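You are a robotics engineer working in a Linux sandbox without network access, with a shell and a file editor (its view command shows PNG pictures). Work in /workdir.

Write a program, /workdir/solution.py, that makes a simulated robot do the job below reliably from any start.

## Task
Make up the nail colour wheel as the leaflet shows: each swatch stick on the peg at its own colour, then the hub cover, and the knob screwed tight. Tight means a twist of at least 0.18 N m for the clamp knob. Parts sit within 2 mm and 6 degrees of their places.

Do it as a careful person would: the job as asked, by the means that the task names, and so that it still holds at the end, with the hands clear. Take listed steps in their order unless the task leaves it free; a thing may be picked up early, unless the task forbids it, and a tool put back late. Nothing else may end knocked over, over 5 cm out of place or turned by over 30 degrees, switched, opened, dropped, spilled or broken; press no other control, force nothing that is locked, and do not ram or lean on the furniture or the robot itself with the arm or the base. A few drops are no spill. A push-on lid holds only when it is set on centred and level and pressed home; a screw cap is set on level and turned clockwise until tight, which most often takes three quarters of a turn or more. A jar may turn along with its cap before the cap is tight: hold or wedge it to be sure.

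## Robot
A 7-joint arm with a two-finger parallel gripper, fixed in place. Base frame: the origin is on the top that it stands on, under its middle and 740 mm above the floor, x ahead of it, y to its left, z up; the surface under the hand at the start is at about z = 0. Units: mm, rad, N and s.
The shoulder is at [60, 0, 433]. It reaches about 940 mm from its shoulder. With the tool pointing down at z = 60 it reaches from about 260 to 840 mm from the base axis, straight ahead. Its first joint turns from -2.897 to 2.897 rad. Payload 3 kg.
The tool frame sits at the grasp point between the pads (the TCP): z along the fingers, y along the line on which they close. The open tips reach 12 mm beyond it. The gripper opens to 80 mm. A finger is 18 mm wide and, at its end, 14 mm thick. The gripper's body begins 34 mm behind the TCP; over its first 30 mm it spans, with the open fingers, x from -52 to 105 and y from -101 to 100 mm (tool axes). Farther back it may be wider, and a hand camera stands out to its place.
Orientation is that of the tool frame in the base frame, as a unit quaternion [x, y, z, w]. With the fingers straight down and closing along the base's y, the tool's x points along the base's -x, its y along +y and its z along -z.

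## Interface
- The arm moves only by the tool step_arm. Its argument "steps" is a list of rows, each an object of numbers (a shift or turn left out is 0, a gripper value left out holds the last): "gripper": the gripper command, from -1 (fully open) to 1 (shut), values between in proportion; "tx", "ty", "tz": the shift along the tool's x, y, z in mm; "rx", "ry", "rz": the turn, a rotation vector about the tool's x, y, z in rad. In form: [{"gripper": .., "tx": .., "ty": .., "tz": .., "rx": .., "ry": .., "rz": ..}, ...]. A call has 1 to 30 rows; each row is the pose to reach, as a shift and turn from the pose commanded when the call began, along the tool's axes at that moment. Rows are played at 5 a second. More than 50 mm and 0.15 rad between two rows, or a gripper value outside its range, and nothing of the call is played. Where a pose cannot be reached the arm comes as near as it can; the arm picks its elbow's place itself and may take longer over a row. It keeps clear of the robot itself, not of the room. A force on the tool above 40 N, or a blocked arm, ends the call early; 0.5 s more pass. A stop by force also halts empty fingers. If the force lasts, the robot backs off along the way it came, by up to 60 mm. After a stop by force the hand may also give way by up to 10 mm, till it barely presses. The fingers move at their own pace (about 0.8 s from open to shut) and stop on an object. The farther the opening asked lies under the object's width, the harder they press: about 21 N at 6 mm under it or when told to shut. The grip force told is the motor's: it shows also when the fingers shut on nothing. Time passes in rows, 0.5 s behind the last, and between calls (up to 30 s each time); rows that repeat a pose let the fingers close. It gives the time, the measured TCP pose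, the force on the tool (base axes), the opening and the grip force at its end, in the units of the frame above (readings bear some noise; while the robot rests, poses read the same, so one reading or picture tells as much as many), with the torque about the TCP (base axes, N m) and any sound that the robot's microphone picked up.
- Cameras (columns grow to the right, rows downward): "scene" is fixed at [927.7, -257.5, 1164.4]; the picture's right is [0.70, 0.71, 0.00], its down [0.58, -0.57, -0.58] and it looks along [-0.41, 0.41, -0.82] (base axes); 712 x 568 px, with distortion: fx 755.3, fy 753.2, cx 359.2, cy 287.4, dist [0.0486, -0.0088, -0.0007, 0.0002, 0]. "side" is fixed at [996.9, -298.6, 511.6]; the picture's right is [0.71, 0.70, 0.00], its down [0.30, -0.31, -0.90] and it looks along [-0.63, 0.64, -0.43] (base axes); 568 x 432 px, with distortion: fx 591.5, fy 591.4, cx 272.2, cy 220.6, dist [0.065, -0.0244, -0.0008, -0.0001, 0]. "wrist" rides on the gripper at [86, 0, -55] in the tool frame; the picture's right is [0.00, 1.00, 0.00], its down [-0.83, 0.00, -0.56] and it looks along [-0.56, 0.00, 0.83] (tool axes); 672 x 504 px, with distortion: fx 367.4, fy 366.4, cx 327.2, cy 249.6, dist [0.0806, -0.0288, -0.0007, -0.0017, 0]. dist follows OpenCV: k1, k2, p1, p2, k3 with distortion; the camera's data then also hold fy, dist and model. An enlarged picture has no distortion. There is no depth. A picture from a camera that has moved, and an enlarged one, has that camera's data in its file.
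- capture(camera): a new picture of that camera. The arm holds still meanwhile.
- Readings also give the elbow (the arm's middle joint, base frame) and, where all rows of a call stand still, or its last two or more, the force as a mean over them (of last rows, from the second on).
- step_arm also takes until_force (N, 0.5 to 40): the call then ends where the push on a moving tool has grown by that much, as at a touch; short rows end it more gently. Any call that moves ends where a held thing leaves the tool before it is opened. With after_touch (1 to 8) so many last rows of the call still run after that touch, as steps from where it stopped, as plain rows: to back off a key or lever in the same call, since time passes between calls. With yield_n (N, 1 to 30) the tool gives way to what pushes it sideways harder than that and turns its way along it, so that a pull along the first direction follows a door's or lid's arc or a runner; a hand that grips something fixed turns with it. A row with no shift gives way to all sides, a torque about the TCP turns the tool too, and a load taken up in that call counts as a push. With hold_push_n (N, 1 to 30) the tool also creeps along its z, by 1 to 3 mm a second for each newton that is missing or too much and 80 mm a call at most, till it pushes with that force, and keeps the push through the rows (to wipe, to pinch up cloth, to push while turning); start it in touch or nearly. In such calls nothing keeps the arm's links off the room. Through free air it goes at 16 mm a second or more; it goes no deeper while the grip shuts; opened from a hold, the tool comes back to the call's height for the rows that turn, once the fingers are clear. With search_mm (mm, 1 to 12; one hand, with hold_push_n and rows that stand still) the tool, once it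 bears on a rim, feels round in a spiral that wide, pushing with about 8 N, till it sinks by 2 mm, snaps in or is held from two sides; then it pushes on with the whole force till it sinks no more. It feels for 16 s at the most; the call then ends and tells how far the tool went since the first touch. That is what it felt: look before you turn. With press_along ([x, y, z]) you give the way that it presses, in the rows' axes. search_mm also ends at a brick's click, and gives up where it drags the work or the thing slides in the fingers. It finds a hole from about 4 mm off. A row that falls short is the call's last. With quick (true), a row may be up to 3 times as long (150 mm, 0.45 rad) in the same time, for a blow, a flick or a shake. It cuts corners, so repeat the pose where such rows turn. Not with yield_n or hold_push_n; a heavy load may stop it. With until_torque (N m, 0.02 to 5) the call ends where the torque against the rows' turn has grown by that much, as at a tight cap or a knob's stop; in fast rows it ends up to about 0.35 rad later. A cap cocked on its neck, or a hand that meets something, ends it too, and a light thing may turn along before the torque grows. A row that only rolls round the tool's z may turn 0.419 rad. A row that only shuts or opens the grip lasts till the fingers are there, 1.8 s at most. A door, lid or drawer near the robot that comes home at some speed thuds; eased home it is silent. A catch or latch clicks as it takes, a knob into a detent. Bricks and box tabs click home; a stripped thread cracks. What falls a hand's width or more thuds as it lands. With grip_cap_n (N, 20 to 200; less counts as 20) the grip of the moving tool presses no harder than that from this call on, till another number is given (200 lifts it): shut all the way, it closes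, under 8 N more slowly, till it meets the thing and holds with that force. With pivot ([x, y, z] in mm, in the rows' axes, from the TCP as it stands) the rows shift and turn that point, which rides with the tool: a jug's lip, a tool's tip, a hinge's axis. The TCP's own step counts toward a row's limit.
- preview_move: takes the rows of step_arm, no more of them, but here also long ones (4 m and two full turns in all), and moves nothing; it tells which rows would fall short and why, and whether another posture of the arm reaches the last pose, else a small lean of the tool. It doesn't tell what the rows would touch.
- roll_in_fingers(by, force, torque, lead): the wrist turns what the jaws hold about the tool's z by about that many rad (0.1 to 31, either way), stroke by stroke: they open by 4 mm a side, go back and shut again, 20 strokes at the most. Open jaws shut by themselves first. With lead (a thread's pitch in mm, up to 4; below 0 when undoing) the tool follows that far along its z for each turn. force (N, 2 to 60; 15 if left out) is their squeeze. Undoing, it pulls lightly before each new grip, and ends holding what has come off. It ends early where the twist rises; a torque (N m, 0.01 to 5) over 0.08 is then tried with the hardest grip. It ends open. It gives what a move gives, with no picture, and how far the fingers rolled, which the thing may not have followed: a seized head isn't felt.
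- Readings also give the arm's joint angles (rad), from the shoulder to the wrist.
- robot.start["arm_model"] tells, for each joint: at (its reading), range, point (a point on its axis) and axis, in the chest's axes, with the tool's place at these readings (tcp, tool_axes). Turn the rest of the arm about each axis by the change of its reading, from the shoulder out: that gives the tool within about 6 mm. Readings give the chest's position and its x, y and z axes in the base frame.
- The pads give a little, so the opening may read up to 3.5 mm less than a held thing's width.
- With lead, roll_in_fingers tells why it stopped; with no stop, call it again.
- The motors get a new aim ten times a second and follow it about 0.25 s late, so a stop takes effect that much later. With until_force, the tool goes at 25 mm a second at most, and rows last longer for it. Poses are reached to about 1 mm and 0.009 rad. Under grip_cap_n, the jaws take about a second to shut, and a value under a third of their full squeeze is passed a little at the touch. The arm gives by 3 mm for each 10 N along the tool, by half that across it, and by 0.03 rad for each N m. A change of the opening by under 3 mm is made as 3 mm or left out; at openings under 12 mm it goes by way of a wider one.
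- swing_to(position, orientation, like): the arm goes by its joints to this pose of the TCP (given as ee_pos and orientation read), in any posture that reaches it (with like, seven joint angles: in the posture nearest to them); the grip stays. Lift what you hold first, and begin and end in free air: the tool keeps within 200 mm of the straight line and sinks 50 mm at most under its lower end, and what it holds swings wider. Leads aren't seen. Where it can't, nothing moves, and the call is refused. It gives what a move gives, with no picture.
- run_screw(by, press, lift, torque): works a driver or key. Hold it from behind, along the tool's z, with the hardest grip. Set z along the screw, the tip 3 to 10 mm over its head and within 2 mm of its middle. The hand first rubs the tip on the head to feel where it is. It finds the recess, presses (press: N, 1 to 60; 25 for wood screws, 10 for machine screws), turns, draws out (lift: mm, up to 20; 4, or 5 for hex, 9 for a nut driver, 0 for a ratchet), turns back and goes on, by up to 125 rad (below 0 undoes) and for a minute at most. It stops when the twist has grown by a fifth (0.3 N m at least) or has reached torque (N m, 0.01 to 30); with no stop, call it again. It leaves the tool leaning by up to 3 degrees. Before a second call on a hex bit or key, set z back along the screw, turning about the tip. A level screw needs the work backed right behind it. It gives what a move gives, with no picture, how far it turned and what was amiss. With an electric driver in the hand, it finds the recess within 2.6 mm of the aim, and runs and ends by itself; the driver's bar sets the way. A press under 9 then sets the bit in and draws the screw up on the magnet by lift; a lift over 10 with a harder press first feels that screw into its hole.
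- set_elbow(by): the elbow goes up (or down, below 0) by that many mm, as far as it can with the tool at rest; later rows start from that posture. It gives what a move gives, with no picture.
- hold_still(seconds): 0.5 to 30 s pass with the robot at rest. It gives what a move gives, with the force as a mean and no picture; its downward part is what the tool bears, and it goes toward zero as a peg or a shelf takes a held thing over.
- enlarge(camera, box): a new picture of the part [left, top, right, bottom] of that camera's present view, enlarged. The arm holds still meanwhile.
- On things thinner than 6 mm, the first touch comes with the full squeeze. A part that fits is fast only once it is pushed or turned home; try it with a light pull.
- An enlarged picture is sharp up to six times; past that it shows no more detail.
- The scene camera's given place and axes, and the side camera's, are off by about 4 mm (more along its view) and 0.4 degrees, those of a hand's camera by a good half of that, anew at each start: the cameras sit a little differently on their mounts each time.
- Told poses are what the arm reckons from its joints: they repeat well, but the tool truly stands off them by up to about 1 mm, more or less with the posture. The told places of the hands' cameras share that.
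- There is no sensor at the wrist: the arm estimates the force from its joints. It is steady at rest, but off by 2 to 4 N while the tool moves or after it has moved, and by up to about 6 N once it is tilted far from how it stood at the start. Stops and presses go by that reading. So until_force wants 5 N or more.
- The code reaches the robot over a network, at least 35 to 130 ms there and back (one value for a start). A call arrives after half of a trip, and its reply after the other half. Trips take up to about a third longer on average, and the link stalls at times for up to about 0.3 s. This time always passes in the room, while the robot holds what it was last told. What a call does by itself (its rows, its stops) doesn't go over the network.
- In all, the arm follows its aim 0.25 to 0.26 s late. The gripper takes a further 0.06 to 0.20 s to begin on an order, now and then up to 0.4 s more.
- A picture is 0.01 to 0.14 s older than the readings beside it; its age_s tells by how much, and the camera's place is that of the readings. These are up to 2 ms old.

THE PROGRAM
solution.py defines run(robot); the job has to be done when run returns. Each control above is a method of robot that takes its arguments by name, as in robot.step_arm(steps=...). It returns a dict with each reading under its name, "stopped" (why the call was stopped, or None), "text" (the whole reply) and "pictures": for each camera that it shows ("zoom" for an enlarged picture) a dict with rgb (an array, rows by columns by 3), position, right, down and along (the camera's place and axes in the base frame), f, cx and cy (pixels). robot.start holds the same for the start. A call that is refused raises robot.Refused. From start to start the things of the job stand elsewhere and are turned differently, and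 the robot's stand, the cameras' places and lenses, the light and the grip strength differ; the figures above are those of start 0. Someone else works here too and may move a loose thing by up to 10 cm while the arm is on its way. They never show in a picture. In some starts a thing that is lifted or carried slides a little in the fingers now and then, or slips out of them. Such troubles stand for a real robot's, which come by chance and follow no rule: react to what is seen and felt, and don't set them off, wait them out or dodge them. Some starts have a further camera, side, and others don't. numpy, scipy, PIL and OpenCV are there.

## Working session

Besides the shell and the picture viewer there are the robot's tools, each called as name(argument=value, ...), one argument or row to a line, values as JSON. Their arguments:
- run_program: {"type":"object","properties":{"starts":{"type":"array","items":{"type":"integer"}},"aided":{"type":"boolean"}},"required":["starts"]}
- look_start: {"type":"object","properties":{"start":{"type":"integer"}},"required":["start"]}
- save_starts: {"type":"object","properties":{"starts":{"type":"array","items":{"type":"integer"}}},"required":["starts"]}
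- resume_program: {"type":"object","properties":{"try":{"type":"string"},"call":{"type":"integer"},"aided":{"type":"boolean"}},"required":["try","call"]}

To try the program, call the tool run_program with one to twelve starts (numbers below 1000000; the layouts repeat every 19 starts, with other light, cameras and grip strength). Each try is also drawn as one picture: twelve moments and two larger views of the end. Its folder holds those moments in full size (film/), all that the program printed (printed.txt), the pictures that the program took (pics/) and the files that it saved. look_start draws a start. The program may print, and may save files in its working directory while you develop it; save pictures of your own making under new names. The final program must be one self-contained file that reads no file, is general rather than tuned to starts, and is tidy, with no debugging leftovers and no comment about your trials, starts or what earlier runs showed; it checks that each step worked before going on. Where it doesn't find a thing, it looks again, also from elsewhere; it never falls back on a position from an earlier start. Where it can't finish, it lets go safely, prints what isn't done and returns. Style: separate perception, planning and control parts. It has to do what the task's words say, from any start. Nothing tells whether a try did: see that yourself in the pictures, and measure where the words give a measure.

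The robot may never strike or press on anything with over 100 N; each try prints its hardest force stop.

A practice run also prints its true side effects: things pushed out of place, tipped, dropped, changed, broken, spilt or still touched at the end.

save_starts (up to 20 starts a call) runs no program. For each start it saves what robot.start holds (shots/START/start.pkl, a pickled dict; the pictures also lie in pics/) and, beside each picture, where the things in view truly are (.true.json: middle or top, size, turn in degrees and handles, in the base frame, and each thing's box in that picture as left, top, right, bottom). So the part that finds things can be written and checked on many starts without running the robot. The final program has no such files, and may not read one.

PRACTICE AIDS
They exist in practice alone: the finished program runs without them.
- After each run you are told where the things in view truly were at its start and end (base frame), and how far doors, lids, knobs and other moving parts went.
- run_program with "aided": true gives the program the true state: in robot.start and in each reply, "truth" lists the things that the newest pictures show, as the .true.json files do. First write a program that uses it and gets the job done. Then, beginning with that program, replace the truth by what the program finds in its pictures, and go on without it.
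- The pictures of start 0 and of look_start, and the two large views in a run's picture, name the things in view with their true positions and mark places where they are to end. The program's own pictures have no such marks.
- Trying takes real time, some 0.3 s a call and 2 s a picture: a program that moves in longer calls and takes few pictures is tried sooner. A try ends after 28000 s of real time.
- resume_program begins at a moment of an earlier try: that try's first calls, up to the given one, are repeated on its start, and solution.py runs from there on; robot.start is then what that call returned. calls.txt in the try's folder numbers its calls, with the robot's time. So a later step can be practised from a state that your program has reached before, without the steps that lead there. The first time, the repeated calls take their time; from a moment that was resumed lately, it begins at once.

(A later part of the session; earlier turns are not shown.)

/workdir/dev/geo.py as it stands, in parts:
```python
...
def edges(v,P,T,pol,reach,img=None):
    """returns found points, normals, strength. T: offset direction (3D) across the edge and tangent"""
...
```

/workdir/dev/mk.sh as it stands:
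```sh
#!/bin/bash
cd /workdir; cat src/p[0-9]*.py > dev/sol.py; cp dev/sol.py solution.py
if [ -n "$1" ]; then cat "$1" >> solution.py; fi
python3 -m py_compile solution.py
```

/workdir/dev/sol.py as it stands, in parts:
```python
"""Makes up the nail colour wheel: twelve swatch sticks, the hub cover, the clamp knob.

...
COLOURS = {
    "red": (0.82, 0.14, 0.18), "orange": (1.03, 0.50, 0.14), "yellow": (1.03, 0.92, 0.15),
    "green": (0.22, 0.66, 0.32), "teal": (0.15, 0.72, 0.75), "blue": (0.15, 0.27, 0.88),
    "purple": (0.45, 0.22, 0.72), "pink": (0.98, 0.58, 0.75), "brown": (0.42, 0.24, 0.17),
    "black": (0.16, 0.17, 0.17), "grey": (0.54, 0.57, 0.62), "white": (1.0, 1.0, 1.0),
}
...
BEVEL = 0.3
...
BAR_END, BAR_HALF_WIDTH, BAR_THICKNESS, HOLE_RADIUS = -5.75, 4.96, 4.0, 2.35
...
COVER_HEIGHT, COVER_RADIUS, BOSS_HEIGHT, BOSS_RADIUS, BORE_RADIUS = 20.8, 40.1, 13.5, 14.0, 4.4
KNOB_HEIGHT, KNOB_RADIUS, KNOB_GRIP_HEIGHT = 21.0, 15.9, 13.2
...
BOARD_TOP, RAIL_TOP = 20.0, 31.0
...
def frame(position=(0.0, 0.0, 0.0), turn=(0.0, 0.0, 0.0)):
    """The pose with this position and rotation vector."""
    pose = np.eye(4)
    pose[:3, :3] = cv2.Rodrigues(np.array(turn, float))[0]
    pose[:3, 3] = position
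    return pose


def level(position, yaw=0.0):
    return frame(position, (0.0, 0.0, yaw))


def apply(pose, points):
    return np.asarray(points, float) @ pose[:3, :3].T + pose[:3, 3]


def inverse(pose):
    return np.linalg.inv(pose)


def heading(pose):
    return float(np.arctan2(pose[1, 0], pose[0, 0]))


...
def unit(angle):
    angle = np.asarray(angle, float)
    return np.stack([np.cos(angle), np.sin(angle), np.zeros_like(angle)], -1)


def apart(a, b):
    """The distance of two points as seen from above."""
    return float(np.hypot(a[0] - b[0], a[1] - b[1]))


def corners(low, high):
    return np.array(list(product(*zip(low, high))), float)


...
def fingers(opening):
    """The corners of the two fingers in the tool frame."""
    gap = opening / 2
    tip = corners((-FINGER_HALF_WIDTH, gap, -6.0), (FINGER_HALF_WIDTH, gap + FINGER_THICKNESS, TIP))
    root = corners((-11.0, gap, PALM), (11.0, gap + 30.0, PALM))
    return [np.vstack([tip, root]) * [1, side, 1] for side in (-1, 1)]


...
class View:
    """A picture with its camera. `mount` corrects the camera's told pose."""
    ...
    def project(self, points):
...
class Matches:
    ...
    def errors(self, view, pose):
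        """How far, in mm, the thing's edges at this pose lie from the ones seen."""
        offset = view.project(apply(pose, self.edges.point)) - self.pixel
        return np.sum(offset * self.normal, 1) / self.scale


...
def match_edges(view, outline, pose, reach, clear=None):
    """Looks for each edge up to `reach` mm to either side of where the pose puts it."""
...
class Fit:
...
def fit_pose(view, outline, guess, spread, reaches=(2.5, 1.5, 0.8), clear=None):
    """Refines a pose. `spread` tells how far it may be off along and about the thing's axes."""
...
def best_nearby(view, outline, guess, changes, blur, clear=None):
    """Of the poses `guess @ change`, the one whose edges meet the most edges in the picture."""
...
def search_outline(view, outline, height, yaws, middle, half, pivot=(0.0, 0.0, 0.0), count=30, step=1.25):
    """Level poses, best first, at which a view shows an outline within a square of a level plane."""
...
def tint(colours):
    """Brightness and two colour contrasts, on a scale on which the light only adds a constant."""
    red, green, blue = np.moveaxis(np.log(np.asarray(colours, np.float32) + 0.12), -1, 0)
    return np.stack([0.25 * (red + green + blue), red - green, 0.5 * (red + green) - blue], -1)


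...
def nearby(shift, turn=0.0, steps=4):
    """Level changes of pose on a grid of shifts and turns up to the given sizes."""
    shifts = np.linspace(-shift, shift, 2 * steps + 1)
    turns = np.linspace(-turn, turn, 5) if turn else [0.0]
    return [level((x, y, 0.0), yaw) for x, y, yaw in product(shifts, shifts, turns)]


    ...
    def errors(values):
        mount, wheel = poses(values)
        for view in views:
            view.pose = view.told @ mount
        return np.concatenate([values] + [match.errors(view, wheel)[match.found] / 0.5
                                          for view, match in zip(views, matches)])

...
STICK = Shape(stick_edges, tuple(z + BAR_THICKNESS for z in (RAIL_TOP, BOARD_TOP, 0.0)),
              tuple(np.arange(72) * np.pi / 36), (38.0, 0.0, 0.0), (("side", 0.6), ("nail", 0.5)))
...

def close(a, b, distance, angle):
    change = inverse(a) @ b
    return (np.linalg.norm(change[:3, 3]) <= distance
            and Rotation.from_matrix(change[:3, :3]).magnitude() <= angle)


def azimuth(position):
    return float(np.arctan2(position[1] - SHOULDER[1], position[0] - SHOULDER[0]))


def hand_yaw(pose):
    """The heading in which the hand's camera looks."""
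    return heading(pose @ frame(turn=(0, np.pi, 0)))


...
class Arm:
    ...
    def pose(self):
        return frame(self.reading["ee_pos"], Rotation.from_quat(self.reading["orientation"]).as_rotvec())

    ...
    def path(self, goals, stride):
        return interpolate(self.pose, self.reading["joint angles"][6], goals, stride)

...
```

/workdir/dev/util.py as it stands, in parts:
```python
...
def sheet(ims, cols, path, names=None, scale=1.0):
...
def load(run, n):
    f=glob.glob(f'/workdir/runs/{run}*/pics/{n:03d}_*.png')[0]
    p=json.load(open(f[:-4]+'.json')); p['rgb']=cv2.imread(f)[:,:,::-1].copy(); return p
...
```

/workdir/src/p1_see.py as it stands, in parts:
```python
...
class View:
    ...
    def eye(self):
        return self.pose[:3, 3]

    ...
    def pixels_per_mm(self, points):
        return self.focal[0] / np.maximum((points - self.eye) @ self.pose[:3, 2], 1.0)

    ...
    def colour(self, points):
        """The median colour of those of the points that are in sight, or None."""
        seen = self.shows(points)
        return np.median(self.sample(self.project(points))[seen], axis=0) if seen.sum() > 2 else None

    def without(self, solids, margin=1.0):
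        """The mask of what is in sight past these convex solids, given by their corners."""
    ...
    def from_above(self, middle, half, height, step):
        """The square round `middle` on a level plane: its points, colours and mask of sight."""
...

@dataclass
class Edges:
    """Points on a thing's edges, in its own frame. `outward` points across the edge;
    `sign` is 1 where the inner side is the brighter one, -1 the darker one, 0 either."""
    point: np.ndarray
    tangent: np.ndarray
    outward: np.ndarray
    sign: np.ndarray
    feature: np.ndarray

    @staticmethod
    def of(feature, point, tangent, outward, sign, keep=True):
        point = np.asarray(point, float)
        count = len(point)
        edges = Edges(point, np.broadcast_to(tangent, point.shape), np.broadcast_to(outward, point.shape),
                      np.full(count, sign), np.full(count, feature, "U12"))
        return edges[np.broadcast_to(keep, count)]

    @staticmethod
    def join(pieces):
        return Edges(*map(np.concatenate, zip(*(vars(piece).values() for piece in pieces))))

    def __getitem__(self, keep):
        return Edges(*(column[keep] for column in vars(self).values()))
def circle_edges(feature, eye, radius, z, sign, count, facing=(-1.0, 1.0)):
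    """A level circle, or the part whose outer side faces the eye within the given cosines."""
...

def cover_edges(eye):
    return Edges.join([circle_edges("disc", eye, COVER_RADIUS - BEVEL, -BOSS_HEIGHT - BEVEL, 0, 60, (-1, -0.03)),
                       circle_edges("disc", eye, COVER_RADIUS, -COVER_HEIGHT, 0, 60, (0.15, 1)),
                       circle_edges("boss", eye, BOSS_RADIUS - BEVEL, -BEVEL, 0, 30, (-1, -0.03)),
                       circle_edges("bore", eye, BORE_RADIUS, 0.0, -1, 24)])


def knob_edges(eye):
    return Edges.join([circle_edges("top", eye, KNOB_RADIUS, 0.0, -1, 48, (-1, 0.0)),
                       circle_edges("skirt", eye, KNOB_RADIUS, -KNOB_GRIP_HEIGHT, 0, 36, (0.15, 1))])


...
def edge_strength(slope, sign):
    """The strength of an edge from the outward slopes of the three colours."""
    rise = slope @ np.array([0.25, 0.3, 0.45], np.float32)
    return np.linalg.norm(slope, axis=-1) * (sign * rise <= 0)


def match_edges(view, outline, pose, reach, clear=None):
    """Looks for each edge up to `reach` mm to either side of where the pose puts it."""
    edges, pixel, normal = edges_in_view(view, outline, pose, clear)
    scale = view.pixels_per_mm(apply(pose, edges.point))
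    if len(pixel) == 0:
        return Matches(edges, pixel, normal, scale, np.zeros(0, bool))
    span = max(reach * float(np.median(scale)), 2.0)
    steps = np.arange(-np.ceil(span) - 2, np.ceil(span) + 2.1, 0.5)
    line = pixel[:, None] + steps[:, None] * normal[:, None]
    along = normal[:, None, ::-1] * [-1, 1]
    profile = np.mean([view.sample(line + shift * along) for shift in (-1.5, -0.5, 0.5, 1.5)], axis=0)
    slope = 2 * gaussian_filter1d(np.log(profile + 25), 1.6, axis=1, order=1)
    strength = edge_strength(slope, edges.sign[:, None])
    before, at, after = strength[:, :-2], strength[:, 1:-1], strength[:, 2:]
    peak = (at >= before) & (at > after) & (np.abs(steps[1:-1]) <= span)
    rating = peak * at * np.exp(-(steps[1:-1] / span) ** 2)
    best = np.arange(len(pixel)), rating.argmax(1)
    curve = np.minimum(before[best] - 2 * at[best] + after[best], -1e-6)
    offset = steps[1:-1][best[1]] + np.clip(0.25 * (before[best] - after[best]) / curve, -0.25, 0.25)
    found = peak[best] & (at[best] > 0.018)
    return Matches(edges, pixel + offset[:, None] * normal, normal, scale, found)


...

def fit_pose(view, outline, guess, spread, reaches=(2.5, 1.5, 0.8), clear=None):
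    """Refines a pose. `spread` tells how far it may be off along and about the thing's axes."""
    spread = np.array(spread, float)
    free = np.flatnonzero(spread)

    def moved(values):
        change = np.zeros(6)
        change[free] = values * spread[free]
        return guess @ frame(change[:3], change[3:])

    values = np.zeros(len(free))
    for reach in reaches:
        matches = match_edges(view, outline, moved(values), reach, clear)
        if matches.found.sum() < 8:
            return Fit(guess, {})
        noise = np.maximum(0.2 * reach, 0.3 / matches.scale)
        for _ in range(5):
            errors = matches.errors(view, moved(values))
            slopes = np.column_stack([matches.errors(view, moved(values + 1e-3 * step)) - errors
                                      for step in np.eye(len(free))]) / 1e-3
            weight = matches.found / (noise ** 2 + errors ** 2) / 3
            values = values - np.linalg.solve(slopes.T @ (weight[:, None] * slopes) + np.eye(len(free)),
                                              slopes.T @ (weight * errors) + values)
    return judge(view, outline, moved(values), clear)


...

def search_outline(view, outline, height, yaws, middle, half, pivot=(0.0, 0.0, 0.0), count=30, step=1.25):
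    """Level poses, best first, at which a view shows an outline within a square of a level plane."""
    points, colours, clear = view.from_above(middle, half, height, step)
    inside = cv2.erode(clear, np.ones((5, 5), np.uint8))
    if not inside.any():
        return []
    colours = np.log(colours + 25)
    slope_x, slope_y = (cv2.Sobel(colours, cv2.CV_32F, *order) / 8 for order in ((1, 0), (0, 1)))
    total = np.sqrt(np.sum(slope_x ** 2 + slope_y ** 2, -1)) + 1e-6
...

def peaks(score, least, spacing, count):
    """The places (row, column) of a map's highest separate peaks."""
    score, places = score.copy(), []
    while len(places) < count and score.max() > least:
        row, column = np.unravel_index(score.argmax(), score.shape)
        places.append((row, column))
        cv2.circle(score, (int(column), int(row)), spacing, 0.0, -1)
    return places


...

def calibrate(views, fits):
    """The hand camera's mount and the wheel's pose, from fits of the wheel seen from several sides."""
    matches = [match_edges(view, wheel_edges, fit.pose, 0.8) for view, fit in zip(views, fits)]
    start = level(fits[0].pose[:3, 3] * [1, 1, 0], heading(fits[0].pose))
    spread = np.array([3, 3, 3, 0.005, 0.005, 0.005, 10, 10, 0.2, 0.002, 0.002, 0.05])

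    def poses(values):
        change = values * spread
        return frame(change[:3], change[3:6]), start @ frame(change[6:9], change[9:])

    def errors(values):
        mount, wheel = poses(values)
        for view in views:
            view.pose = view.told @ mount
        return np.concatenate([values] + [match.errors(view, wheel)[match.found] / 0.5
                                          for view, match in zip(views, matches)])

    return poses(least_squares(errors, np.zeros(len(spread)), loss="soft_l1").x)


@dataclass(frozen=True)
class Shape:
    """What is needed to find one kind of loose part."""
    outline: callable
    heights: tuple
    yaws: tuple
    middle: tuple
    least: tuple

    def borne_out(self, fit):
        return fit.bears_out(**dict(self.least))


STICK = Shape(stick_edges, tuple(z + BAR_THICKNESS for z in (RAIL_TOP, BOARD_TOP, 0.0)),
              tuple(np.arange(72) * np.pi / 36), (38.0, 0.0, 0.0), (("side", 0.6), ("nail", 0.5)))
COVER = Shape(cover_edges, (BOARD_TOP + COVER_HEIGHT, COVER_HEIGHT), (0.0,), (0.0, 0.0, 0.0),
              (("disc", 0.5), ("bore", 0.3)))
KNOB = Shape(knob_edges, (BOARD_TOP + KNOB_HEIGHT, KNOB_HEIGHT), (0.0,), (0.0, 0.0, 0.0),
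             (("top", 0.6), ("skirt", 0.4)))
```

```bash
cd /workdir && cat > dev/t_ov.py <<'E'
import sys; sys.path.insert(0,'/workdir/dev')
import pickle, util, numpy as np, cv2, time
from sol import *
L=pickle.load(open('/workdir/dev/layouts.pkl','rb'))
def overlay(v,outline,pose,box,k=5,gain=1.5):
    x0,y0,x1,y1=box
    im=cv2.resize(np.clip(v.image[y0:y1,x0:x1]*gain,0,255).astype(np.uint8),None,fx=k,fy=k,interpolation=cv2.INTER_CUBIC)
    for p in pose:
        m=match_edges(v,outline,p,1.1); e=m.errors(v,p)
        for q,f,r,s in zip(v.project(apply(p,m.edges.point)),m.found,e,m.scale):
            cv2.circle(im,tuple(int(round(x)) for x in (q-[x0,y0]+0.5)*k-0.5),2,(0,255,0) if f and abs(r)<max(0.45,0.8/s) else (255,0,0),-1)
    return im
o=pickle.load(open(f'/workdir/runs/007_start1/out.pkl','rb'))
pic,H,w,_=o['ring'][0]; v=View(pic,o['mount'])
ps=[fit_pose(v,stick_edges,g,(3,3,1,0,0,0.08),(2.5,1.5)).pose for g in search_outline(v,stick_edges,35,STICK.yaws,v.eye+220*unit(hand_yaw(H)),280,STICK.middle,count=6)]
a=overlay(v,stick_edges,ps,(170,180,400,310))
mount=frame((1.9,-0.33,-0.34),(0.0008,0.0008,0))
ims=[]
for n in (83,87):
    try: p=util.load('005',n)
    except Exception as e: print(e); continue
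    v=View(p,mount); g=level((97,309,41)); g=best_nearby(v,cover_edges,g,nearby(3),1.0)
    f=fit_pose(v,cover_edges,g,(3,3,1,0,0,0)); print(f.pose[:3,3],f.support)
    ims.append(overlay(v,cover_edges,[f.pose],(50,0,625,504),1,1.0))
b=np.hstack(ims)
util.sheet([a,b],1,'/workdir/dev/a.png')
E
ls runs/005_start13/pics | grep png | tail -14 | tr '\n' ' '; python3 dev/t_ov.py
```

```text
065_zoom.png 066_zoom.png 069_zoom.png 073_zoom.png 077_zoom.png 082_wrist.png 083_zoom.png 086_wrist.png 087_zoom.png 089_wrist.png 090_zoom.png 094_wrist.png 095_zoom.png 097_wrist.png [ 96.77600103 308.74870006  40.83990465] {'bore': 1.0, 'boss': 1.0, 'disc': 0.673469387755102}
[ 97.21769623 309.43978807  40.72512905] {'bore': 1.0, 'boss': 1.0, 'disc': 0.803921568627451}
```

View /workdir/dev/a.png

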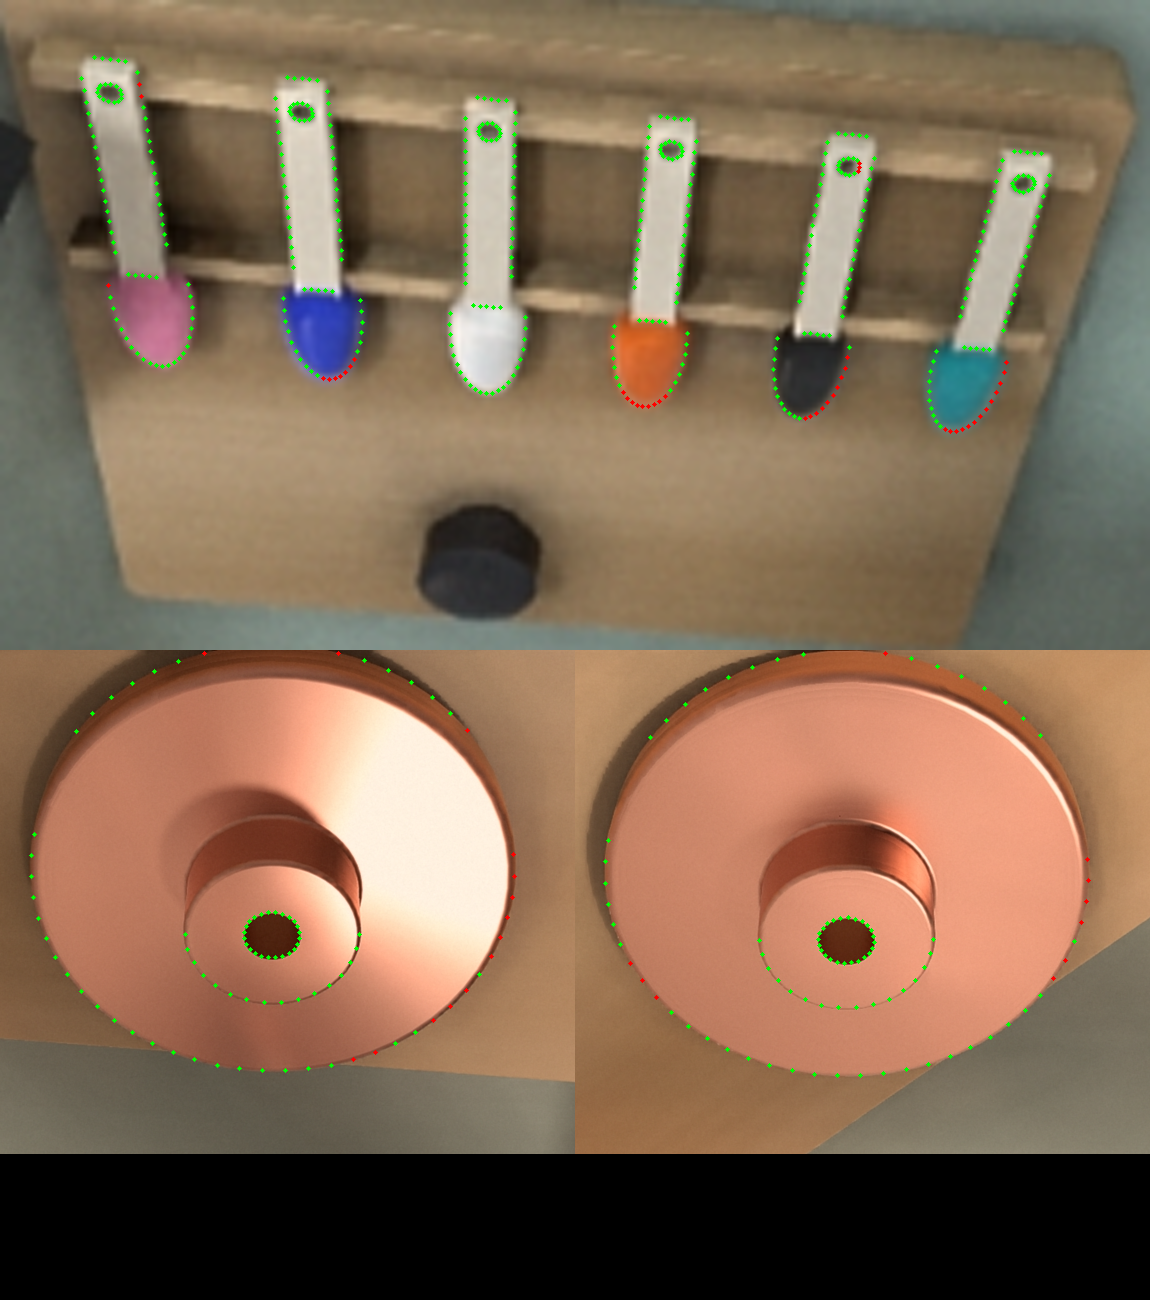

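```bash
cd /workdir && python3 - <<'E'
s=open('src/p1_see.py').read()
def rep(a,b,cnt=1):
    global s
    assert a in s, a
    s=s.replace(a,b)
def between(a,b,new):
    global s
    i=s.index(a); j=s.index(b,i) if b else len(s)
    s=s[:i]+new+s[j:]
between('def cover_edges','def knob_edges','''def cover_edges(eye):
    disc_z = -BOSS_HEIGHT - BEVEL
    return Edges.join([circle_edges("disc", eye, COVER_RADIUS - BEVEL, disc_z, 0, 60, (-1, -0.03)),
                       circle_edges("disc", eye, COVER_RADIUS - BEVEL, disc_z, 1, 60, (0.1, 1)),
                       circle_edges("boss", eye, BOSS_RADIUS - BEVEL, -BEVEL, 1, 36, (0.1, 1)),
                       circle_edges("bore", eye, BORE_RADIUS, 0.0, -1, 20)])


''')
rep("""    slope = 2 * gaussian_filter1d(np.log(profile + 25), 1.6, axis=1, order=1)
""","""    slope = 2 * gaussian_filter1d(profile, 1.6, axis=1, order=1) / (profile.mean(1, keepdims=True) + 25)
""")
between('def search_outline','def peaks','''def edge_maps(view, middle, half, height, step, directions):
    """On a level plane: its points, and how clear an edge is for each outward direction and sign."""
    points, colours, clear = view.from_above(middle, half, height, step)
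    inside = cv2.erode(clear, np.ones((5, 5), np.uint8))
    colours = np.log(colours + 25)
    slope_x, slope_y = (cv2.Sobel(colours, cv2.CV_32F, *order) / 8 for order in ((1, 0), (0, 1)))
    total = np.sqrt(np.sum(slope_x ** 2 + slope_y ** 2, -1)) + 1e-6
    maps = {}
    for index in range(directions):
        x, y, _ = unit(index * 2 * np.pi / directions).astype(np.float32)
        aligned = (edge_strength(x * slope_x + y * slope_y, 1) / total) ** 6 * total / (total + 0.04)
        maps[index, 1] = cv2.dilate(aligned * inside, np.ones((3, 3), np.uint8))
    for index in range(directions):
        maps[index, -1] = maps[(index + directions // 2) % directions, 1]
        maps[index, 0] = np.maximum(maps[index, 1], maps[index, -1])
    return points, maps


def search_outline(view, shape, height, middle, half, count, step=1.25, directions=24):
    """Level poses, best first, at which a view shows a shape within a square of a level plane."""
    pad, tile = int(80 / step), int(shape.tile / step)
    points, maps = edge_maps(view, middle, half + pad * step, height, step, directions)
    best, best_yaw = np.zeros(points.shape[:2], np.float32), np.zeros(points.shape[:2])
    last = len(points) - pad
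    for top, left, yaw in product(range(pad, last, tile), range(pad, last, tile), shape.yaws):
        bottom, right = min(top + tile, last), min(left + tile, last)
        centre = points[(top + bottom) // 2, (left + right) // 2]
        pose = level(centre, yaw) @ frame(-np.array(shape.middle))
        edges = shape.outline(apply(inverse(pose), view.eye))
        rays = apply(pose, edges.point) - view.eye
        on_plane = view.eye + rays * (height - view.eye[2]) / rays[:, 2:]
        shifts = np.clip(np.round((on_plane - centre)[:, :2] / step), -pad, pad).astype(int)
        angles = np.arctan2(edges.outward[:, 1], edges.outward[:, 0]) + yaw
        indices = np.round(angles * directions / (2 * np.pi)).astype(int) % directions
        score = sum(maps[index, sign][top + y:bottom + y, left + x:right + x]
                    for (x, y), index, sign in zip(shifts, indices, edges.sign)) / len(shifts)
        best_yaw[top:bottom, left:right][score > best[top:bottom, left:right]] = yaw
        best[top:bottom, left:right] = np.maximum(best[top:bottom, left:right], score)
    return [level(points[spot], best_yaw[spot]) @ frame(-np.array(shape.middle))
            for spot in peaks(best, 0.3, int(11 / step), count)]


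''')
between('def calibrate','@dataclass(frozen','''def calibrate(sights):
    """The hand camera's mount, the wheel's pose and the misfit in mm, from pairs of the camera's
    told pose and the wheel's pose seen from it. The wheel stands level on the table."""
    start = level(sights[-1][1][:3, 3] * [1, 1, 0], heading(sights[-1][1]))
    spread = np.array([3, 3, 3, 0.005, 0.005, 0.005, 50, 50, 0.1])
    noise = np.array([0.25, 0.25, 0.25, 0.002, 0.002, 0.001])

    def poses(values):
        change = values * spread
        return frame(change[:3], change[3:6]), start @ level((*change[6:8], 0.0), change[8])

    def misfits(values):
        mount, wheel = poses(values)
        return np.array([difference(wheel, told @ mount @ inverse(told) @ seen) for told, seen in sights])

    best = least_squares(lambda values: np.r_[values, np.ravel(misfits(values) / noise)], np.zeros(9)).x
    return *poses(best), max(np.abs(misfits(best)[:, :3]).max(), np.abs(best[:6]).max() / 5)


''')
between('@dataclass(frozen',None,'''@dataclass(frozen=True)
class Shape:
    """What is needed to find one kind of loose part."""
    outline: callable
    thickness: float
    supports: tuple
    yaws: tuple
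    middle: tuple
    tile: float
    least: float


STICK = Shape(stick_edges, BAR_THICKNESS, (RAIL_TOP, BOARD_TOP, 0.0), tuple(np.arange(72) * np.pi / 36),
              (38.0, 0.0, 0.0), 300.0, 0.72)
COVER = Shape(cover_edges, COVER_HEIGHT, (BOARD_TOP, 0.0), (0.0,), (0.0, 0.0, 0.0), 40.0, 0.65)
KNOB = Shape(knob_edges, KNOB_HEIGHT, (BOARD_TOP, 0.0), (0.0,), (0.0, 0.0, 0.0), 40.0, 0.7)


def find_parts(view, shape, middle, half, count):
    """Fits of the parts of one shape that a view shows within a square, best first."""
    spread = (3.0, 3.0, 1.0, 0.0, 0.0, 0.08 if len(shape.yaws) > 1 else 0.0)
    fits = [fit_pose(view, shape.outline, guess, spread, (2.5, 1.5)) for support in shape.supports
            for guess in search_outline(view, shape, support + shape.thickness, middle, half, count)]
    found = {}
    for fit in sorted(fits, key=lambda fit: -fit.quality):
        place = apply(fit.pose, shape.middle)
        pixel = view.project(place)
        if fit.quality >= shape.least and all(apart(pixel, other) > 12 * view.pixels_per_mm(place) for other in found):
            found[tuple(pixel)] = fit
    return list(found.values())


def nail_colour(view, pose):
    """The colour of a stick's nail as a share of its white bar's, or None."""
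    nail = view.colour(apply(pose, [(x, y, 2.0) for x in np.arange(57.0, 72.0, 2.0) for y in (-3.5, -1.2, 1.2, 3.5)]))
    bar = view.colour(apply(pose, [(x, y, 0.0) for x in np.arange(30.0, 48.0, 2.0) for y in (-2.0, 0.0, 2.0)]))
    return None if nail is None or bar is None else nail / np.maximum(bar, 1.0)


''')
between('@dataclass\nclass Fit','def fit_pose','''@dataclass
class Fit:
    """A fitted pose, with the share of its edges that the picture bears out: in all, and by feature."""
    pose: np.ndarray
    quality: float = 0.0
    support: dict = field(default_factory=dict)

    def bears_out(self, **least):
        return all(self.support.get(feature, 0.0) >= share for feature, share in least.items())


def judge(view, outline, pose, clear=None):
    """How well a view bears a pose out."""
    matches = match_edges(view, outline, pose, 1.2, clear)
    good = matches.found & (np.abs(matches.errors(view, pose)) < np.maximum(0.45, 0.9 / matches.scale))
    names, counts = np.unique(matches.edges.feature, return_counts=True)
    shares = [float(good[matches.edges.feature == name].mean()) for name in names]
    in_sight = len(good) / len(outline(apply(inverse(pose), view.eye)).point)
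    quality = np.average(shares, weights=counts ** 0.5) * min(1.0, in_sight / 0.8) if shares else 0.0
    return Fit(pose, float(quality), dict(zip(map(str, names), shares)))


''')
rep("Fit(guess, {})","Fit(guess)")
open('src/p1_see.py','w').write(s)
s=open('src/p0_head.py').read()
rep('''def corners(low''','''def difference(a, b):
    """The shift and the rotation vector that lead from one pose to another, in the first's axes."""
    change = inverse(a) @ b
    return np.r_[change[:3, 3], Rotation.from_matrix(change[:3, :3]).as_rotvec()]


def close(a, b, distance, angle):
    change = difference(a, b)
    return np.linalg.norm(change[:3]) <= distance and np.linalg.norm(change[3:]) <= angle


def corners(low''')
open('src/p0_head.py','w').write(s)
s=open('src/p2_plan.py').read()
between('def close(','def azimuth','')
open('src/p2_plan.py','w').write(s)
E
dev/mk.sh; cat > dev/t_find.py <<'E'
import sys; sys.path.insert(0,'/workdir/dev')
import pickle, util, numpy as np, cv2, time, dataclasses
from sol import *
L=pickle.load(open('/workdir/dev/layouts.pkl','rb'))
cols=[]
for s in map(int,sys.argv[1:]):
    o=pickle.load(open(f'/workdir/runs/007_start{s}/out.pkl','rb'))
    mount=o['mount'] if s not in (9,18) else np.eye(4)
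    res={}; t=time.time()
    for i,(pic,H,w,_) in enumerate(o['ring']):
        v=View(pic,mount); v.clear=v.without([apply(H,f) for f in fingers(w)],0.3)
        mid=v.eye+220*unit(hand_yaw(H))
        for name,shape in (('swatch stick',STICK),('hub cover',COVER),('clamp knob',KNOB)):
            T=np.array([c for n,c,y in L[s] if n==name])
            for f in find_parts(v,dataclasses.replace(shape,least=0.55),mid,270,14 if shape is STICK else 3):
                c=apply(f.pose,shape.middle); d=np.hypot(*(T[:,:2]-c[:2]).T); k=d.argmin()
                true=d[k]<8 and abs(c[2]-shape.supports[0]-shape.thickness)<4
                res.setdefault((name[:6],int(k) if true else 'height' if d[k]<30 and f.quality>0.7 else 'false'),[]).append(round(f.quality,2))
                if true and shape is STICK: cols.append((s,int(k),nail_colour(v,f.pose)))
    print('start',s,round(time.time()-t),'s', {k:sorted(v)[::-1][:5] for k,v in sorted(res.items(),key=str)})
pickle.dump(cols,open(f'/workdir/dev/cols{sys.argv[1]}.pkl','wb'))
E
export OMP_NUM_THREADS=1; (python3 dev/t_find.py 0 1 5 > /tmp/a.txt 2>&1 &) ; python3 dev/t_find.py 6 9 18; sleep 5; cat /tmp/a.txt
```

```text
start 6 28 s {('clamp ', 'false'): [0.76, 0.7, 0.61, 0.61, 0.59], ('clamp ', 0): [1.0, 1.0], ('hub co', 0): [0.96, 0.94, 0.91], ('swatch', 'false'): [0.7, 0.68, 0.67, 0.67, 0.65], ('swatch', 'height'): [0.9, 0.87, 0.85, 0.82, 0.81], ('swatch', 0): [0.81], ('swatch', 1): [1.0, 0.91, 0.9, 0.89], ('swatch', 10): [0.86, 0.7], ('swatch', 11): [1.0, 1.0, 0.98, 0.95], ('swatch', 2): [0.97, 0.84, 0.82], ('swatch', 3): [0.78], ('swatch', 4): [0.93, 0.88, 0.85], ('swatch', 5): [1.0, 0.99, 0.97, 0.93], ('swatch', 6): [0.99, 0.98, 0.87], ('swatch', 7): [1.0, 1.0, 0.97], ('swatch', 8): [0.99, 0.98, 0.97], ('swatch', 9): [0.92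]}
start 9 29 s {('clamp ', 'false'): [0.61, 0.57], ('clamp ', 0): [1.0, 0.91, 0.84], ('hub co', 0): [0.81, 0.79, 0.77], ('swatch', 'false'): [0.65, 0.65, 0.64, 0.63, 0.63], ('swatch', 'height'): [0.93, 0.91, 0.91, 0.89, 0.88], ('swatch', 0): [0.92, 0.92, 0.91, 0.67], ('swatch', 1): [1.0, 0.99, 0.99], ('swatch', 10): [1.0, 0.99, 0.97, 0.94], ('swatch', 11): [1.0, 0.99, 0.97, 0.87], ('swatch', 2): [0.86], ('swatch', 3): [0.91, 0.88, 0.8, 0.8], ('swatch', 4): [1.0, 0.99, 0.93, 0.92], ('swatch', 5): [1.0, 1.0, 0.94, 0.77], ('swatch', 6): [0.99, 0.99, 0.99, 0.98], ('swatch', 7): [0.99, 0.96, 0.95, 0.77], ('swatch', 9): [0.87, 0.82]}
start 18 28 s {('clamp ', 'false'): [0.58, 0.58], ('clamp ', 'height'): [1.0, 0.94], ('clamp ', 0): [1.0], ('hub co', 0): [0.94, 0.91, 0.84], ('swatch', 'false'): [0.68, 0.68, 0.66, 0.66, 0.65], ('swatch', 'height'): [0.94, 0.93, 0.92, 0.92, 0.92], ('swatch', 0): [0.92, 0.84], ('swatch', 1): [0.99, 0.91, 0.88], ('swatch', 10): [0.95, 0.88], ('swatch', 11): [0.93, 0.8], ('swatch', 2): [0.98, 0.97, 0.93, 0.89], ('swatch', 3): [0.97, 0.94, 0.86, 0.7], ('swatch', 4): [0.95, 0.9], ('swatch', 5): [0.97, 0.93, 0.88], ('swatch', 6): [1.0, 0.95, 0.83], ('swatch', 7): [1.0, 0.93], ('swatch', 8): [0.99, 0.99, 0.97]}
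start 0 27 s {('clamp ', 'false'): [0.63, 0.61], ('clamp ', 0): [1.0, 1.0, 1.0], ('hub co', 'false'): [0.67, 0.61, 0.57], ('hub co', 'height'): [0.95], ('hub co', 0): [0.89], ('swatch', 'false'): [0.68, 0.68, 0.68, 0.67, 0.65], ('swatch', 'height'): [1.0, 0.99, 0.95, 0.92, 0.89], ('swatch', 0): [0.94], ('swatch', 1): [1.0, 1.0, 0.98, 0.97], ('swatch', 10): [0.98, 0.87, 0.83], ('swatch', 11): [1.0, 1.0, 0.99, 0.88], ('swatch', 2): [0.81], ('swatch', 3): [0.98, 0.94], ('swatch', 4): [1.0, 0.99, 0.95, 0.78], ('swatch', 5): [0.97, 0.96, 0.92], ('swatch', 6): [0.97, 0.88, 0.88], ('swatch', 7): [0.97, 0.91, 0.9, 0.73], ('swatch', 9): [1.0, 0.98, 0.94, 0.92]}
start 1 29 s {('clamp ', 'false'): [0.68, 0.67, 0.67, 0.66, 0.61], ('clamp ', 0): [1.0, 1.0], ('hub co', 'height'): [0.85], ('hub co', 0): [0.95], ('swatch', 'false'): [0.71, 0.67, 0.66, 0.66, 0.66], ('swatch', 'height'): [0.97, 0.87, 0.87, 0.86, 0.83], ('swatch', 0): [0.99, 0.91, 0.88, 0.88], ('swatch', 1): [0.96, 0.92, 0.89], ('swatch', 10): [0.94, 0.93, 0.88, 0.88], ('swatch', 11): [1.0, 1.0, 0.95, 0.87], ('swatch', 2): [0.9], ('swatch', 3): [0.88, 0.88], ('swatch', 4): [1.0, 1.0], ('swatch', 5): [1.0, 1.0, 0.99, 0.86], ('swatch', 6): [0.92, 0.91, 0.88], ('swatch', 7): [0.97, 0.97, 0.96], ('swatch', 8): [0.73], ('swatch', 9): [1.0, 0.96, 0.93]}
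start 5 28 s {('clamp ', 'false'): [0.69, 0.68], ('clamp ', 0): [1.0, 1.0], ('hub co', 0): [0.88, 0.85, 0.76], ('swatch', 'false'): [0.71, 0.69, 0.68, 0.67, 0.66], ('swatch', 'height'): [0.94, 0.88, 0.87, 0.86, 0.82], ('swatch', 0): [0.94, 0.92, 0.91, 0.91], ('swatch', 1): [0.99, 0.95, 0.92, 0.9], ('swatch', 10): [1.0, 0.99, 0.98, 0.95], ('swatch', 11): [1.0, 1.0, 0.88, 0.82], ('swatch', 2): [0.92, 0.88, 0.88], ('swatch', 3): [0.91, 0.87, 0.85], ('swatch', 4): [1.0, 1.0, 1.0], ('swatch', 5): [1.0, 0.97, 0.83, 0.67], ('swatch', 6): [1.0, 0.99, 0.88, 0.8], ('swatch', 7): [0.97, 0.96, 0.82], ('swatch', 8): [0.88, 0.86], ('swatch', 9): [0.91, 0.86]}
```

```bash
cd /workdir && cat > dev/t_col.py <<'E'
import sys; sys.path.insert(0,'/workdir/dev')
import pickle, numpy as np
from sol import *
C=pickle.load(open('dev/cols0.pkl','rb'))+pickle.load(open('dev/cols6.pkl','rb'))
names=list(COLOURS); ref=tint(list(COLOURS.values()))
for k in range(12):
    c=np.array([x[2] for x in C if x[1]==k]); t=tint(c)
    d=np.linalg.norm(t[:,None]-ref[None],axis=2)
    own=d[:,k].copy(); d[:,k]=9
    print(names[k].ljust(7),len(c),np.median(c,0).round(2),'tint sd',t.std(0).round(2),'own max %.2f'%own.max(),'margin min %.2f'%(d.min(1)-own).min(),names[d[(d.min(1)-own).argmin()].argmin()])
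E
python3 dev/t_col.py
```

```text
red     16 [0.79 0.22 0.27] tint sd [0.08 0.08 0.03] own max 0.51 margin min -0.09 brown
orange  21 [1.   0.52 0.31] tint sd [0.04 0.03 0.09] own max 0.68 margin min -0.19 brown
yellow  13 [0.99 0.89 0.28] tint sd [0.02 0.   0.04] own max 0.52 margin min 0.11 orangeTraceback (most recent call last):
  File "/workdir/dev/t_col.py", line 7, in <module>
    c=np.array([x[2] for x in C if x[1]==k]); t=tint(c)
ValueError: setting an array element with a sequence. The requested array has an inhomogeneous shape after 1 dimensions. The detected shape was (16,) + inhomogeneous part.
```

```bash
cd /workdir && sed -i 's/if x\[1\]==k\]/if x[1]==k and x[2] is not None]/' dev/t_col.py && python3 dev/t_col.py && cat >> dev/t_col.py <<'E'
print('with medians')
med=np.array([np.median([x[2] for x in C if x[1]==k and x[2] is not None],0) for k in range(12)]); ref=tint(med)
for k in range(12):
    c=np.array([x[2] for x in C if x[1]==k and x[2] is not None]); t=tint(c)
    d=np.linalg.norm(t[:,None]-ref[None],axis=2)
    own=d[:,k].copy(); d[:,k]=9
    print(names[k].ljust(7),'own max %.2f'%own.max(),'margin min %.2f'%(d.min(1)-own).min(),names[d[(d.min(1)-own).argmin()].argmin()])
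E
python3 dev/t_col.py | tail -13
```

```text
red     16 [0.79 0.22 0.27] tint sd [0.08 0.08 0.03] own max 0.51 margin min -0.09 brown
orange  21 [1.   0.52 0.31] tint sd [0.04 0.03 0.09] own max 0.68 margin min -0.19 brown
yellow  13 [0.99 0.89 0.28] tint sd [0.02 0.   0.04] own max 0.52 margin min 0.11 orange
green   15 [0.23 0.64 0.38] tint sd [0.13 0.12 0.03] own max 0.42 margin min 0.24 teal
teal    18 [0.31 0.74 0.85] tint sd [0.05 0.09 0.05] own max 0.58 margin min 0.08 grey
blue    22 [0.29 0.36 0.98] tint sd [0.04 0.05 0.12] own max 0.76 margin min -0.35 grey
purple  20 [0.47 0.3  0.81] tint sd [0.04 0.03 0.04] own max 0.33 margin min 0.18 grey
pink    19 [1.02 0.67 0.9 ] tint sd [0.04 0.02 0.01] own max 0.24 margin min 0.18 white
brown   9 [0.47 0.34 0.31] tint sd [0.02 0.02 0.02] own max 0.40 margin min 0.02 grey
black   12 [0.27 0.27 0.3 ] tint sd [0.08 0.01 0.01] own max 0.46 margin min -0.25 grey
grey    19 [0.55 0.59 0.68] tint sd [0.04 0.01 0.03] own max 0.11 margin min 0.21 white
white   22 [1.04 1.08 1.17] tint sd [0.02 0.   0.01] own max 0.14 margin min 0.28 grey
with medians
red     own max 0.28 margin min 0.32 orange
orange  own max 0.21 margin min 0.32 yellow
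yellow  own max 0.09 margin min 0.43 orange
green   own max 0.45 margin min 0.34 teal
teal    own max 0.26 margin min 0.37 green
blue    own max 0.45 margin min -0.10 purple
purple  own max 0.17 margin min 0.32 grey
pink    own max 0.14 margin min 0.31 white
brown   own max 0.06 margin min 0.31 black
black   own max 0.20 margin min 0.04 grey
grey    own max 0.11 margin min 0.24 black
white   own max 0.04 margin min 0.32 grey
```

```bash
cd /workdir && cat > dev/t_col.py <<'E'
import sys; sys.path.insert(0,'/workdir/dev')
import pickle, numpy as np
from sol import *
C=pickle.load(open('dev/cols0.pkl','rb'))+pickle.load(open('dev/cols6.pkl','rb'))
names=list(COLOURS)
def mism(c):
    paint=(np.array(list(COLOURS.values()))*[1.0,1.04,1.12])**2.2
    looks=np.array([(paint*s+g)**(1/2.2) for s in (0.7,0.85,1,1.15,1.3) for g in (0.01,0.025,0.05,0.08,0.12)])
    return np.linalg.norm(looks-c,axis=2).min(0)
for k in range(12):
    d=np.array([mism(x[2]) for x in C if x[1]==k and x[2] is not None])
    own=d[:,k].copy(); d[:,k]=9
    print(names[k].ljust(7),'own med %.2f max %.2f'%(np.median(own),own.max()),'margin min %.2f'%(d.min(1)-own).min(),names[d[(d.min(1)-own).argmin()].argmin()])
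E
python3 dev/t_col.py
```

```text
red     own med 0.03 max 0.22 margin min -0.05 brown
orange  own med 0.03 max 0.04 margin min 0.10 red
yellow  own med 0.04 max 0.05 margin min 0.21 orange
green   own med 0.04 max 0.34 margin min -0.15 black
teal    own med 0.04 max 0.04 margin min 0.23 grey
blue    own med 0.03 max 0.19 margin min -0.10 purple
purple  own med 0.03 max 0.08 margin min 0.12 blue
pink    own med 0.02 max 0.17 margin min 0.19 white
brown   own med 0.02 max 0.02 margin min 0.09 black
black   own med 0.02 max 0.04 margin min 0.09 brown
grey    own med 0.01 max 0.04 margin min 0.13 brown
white   own med 0.02 max 0.03 margin min 0.31 pink
```

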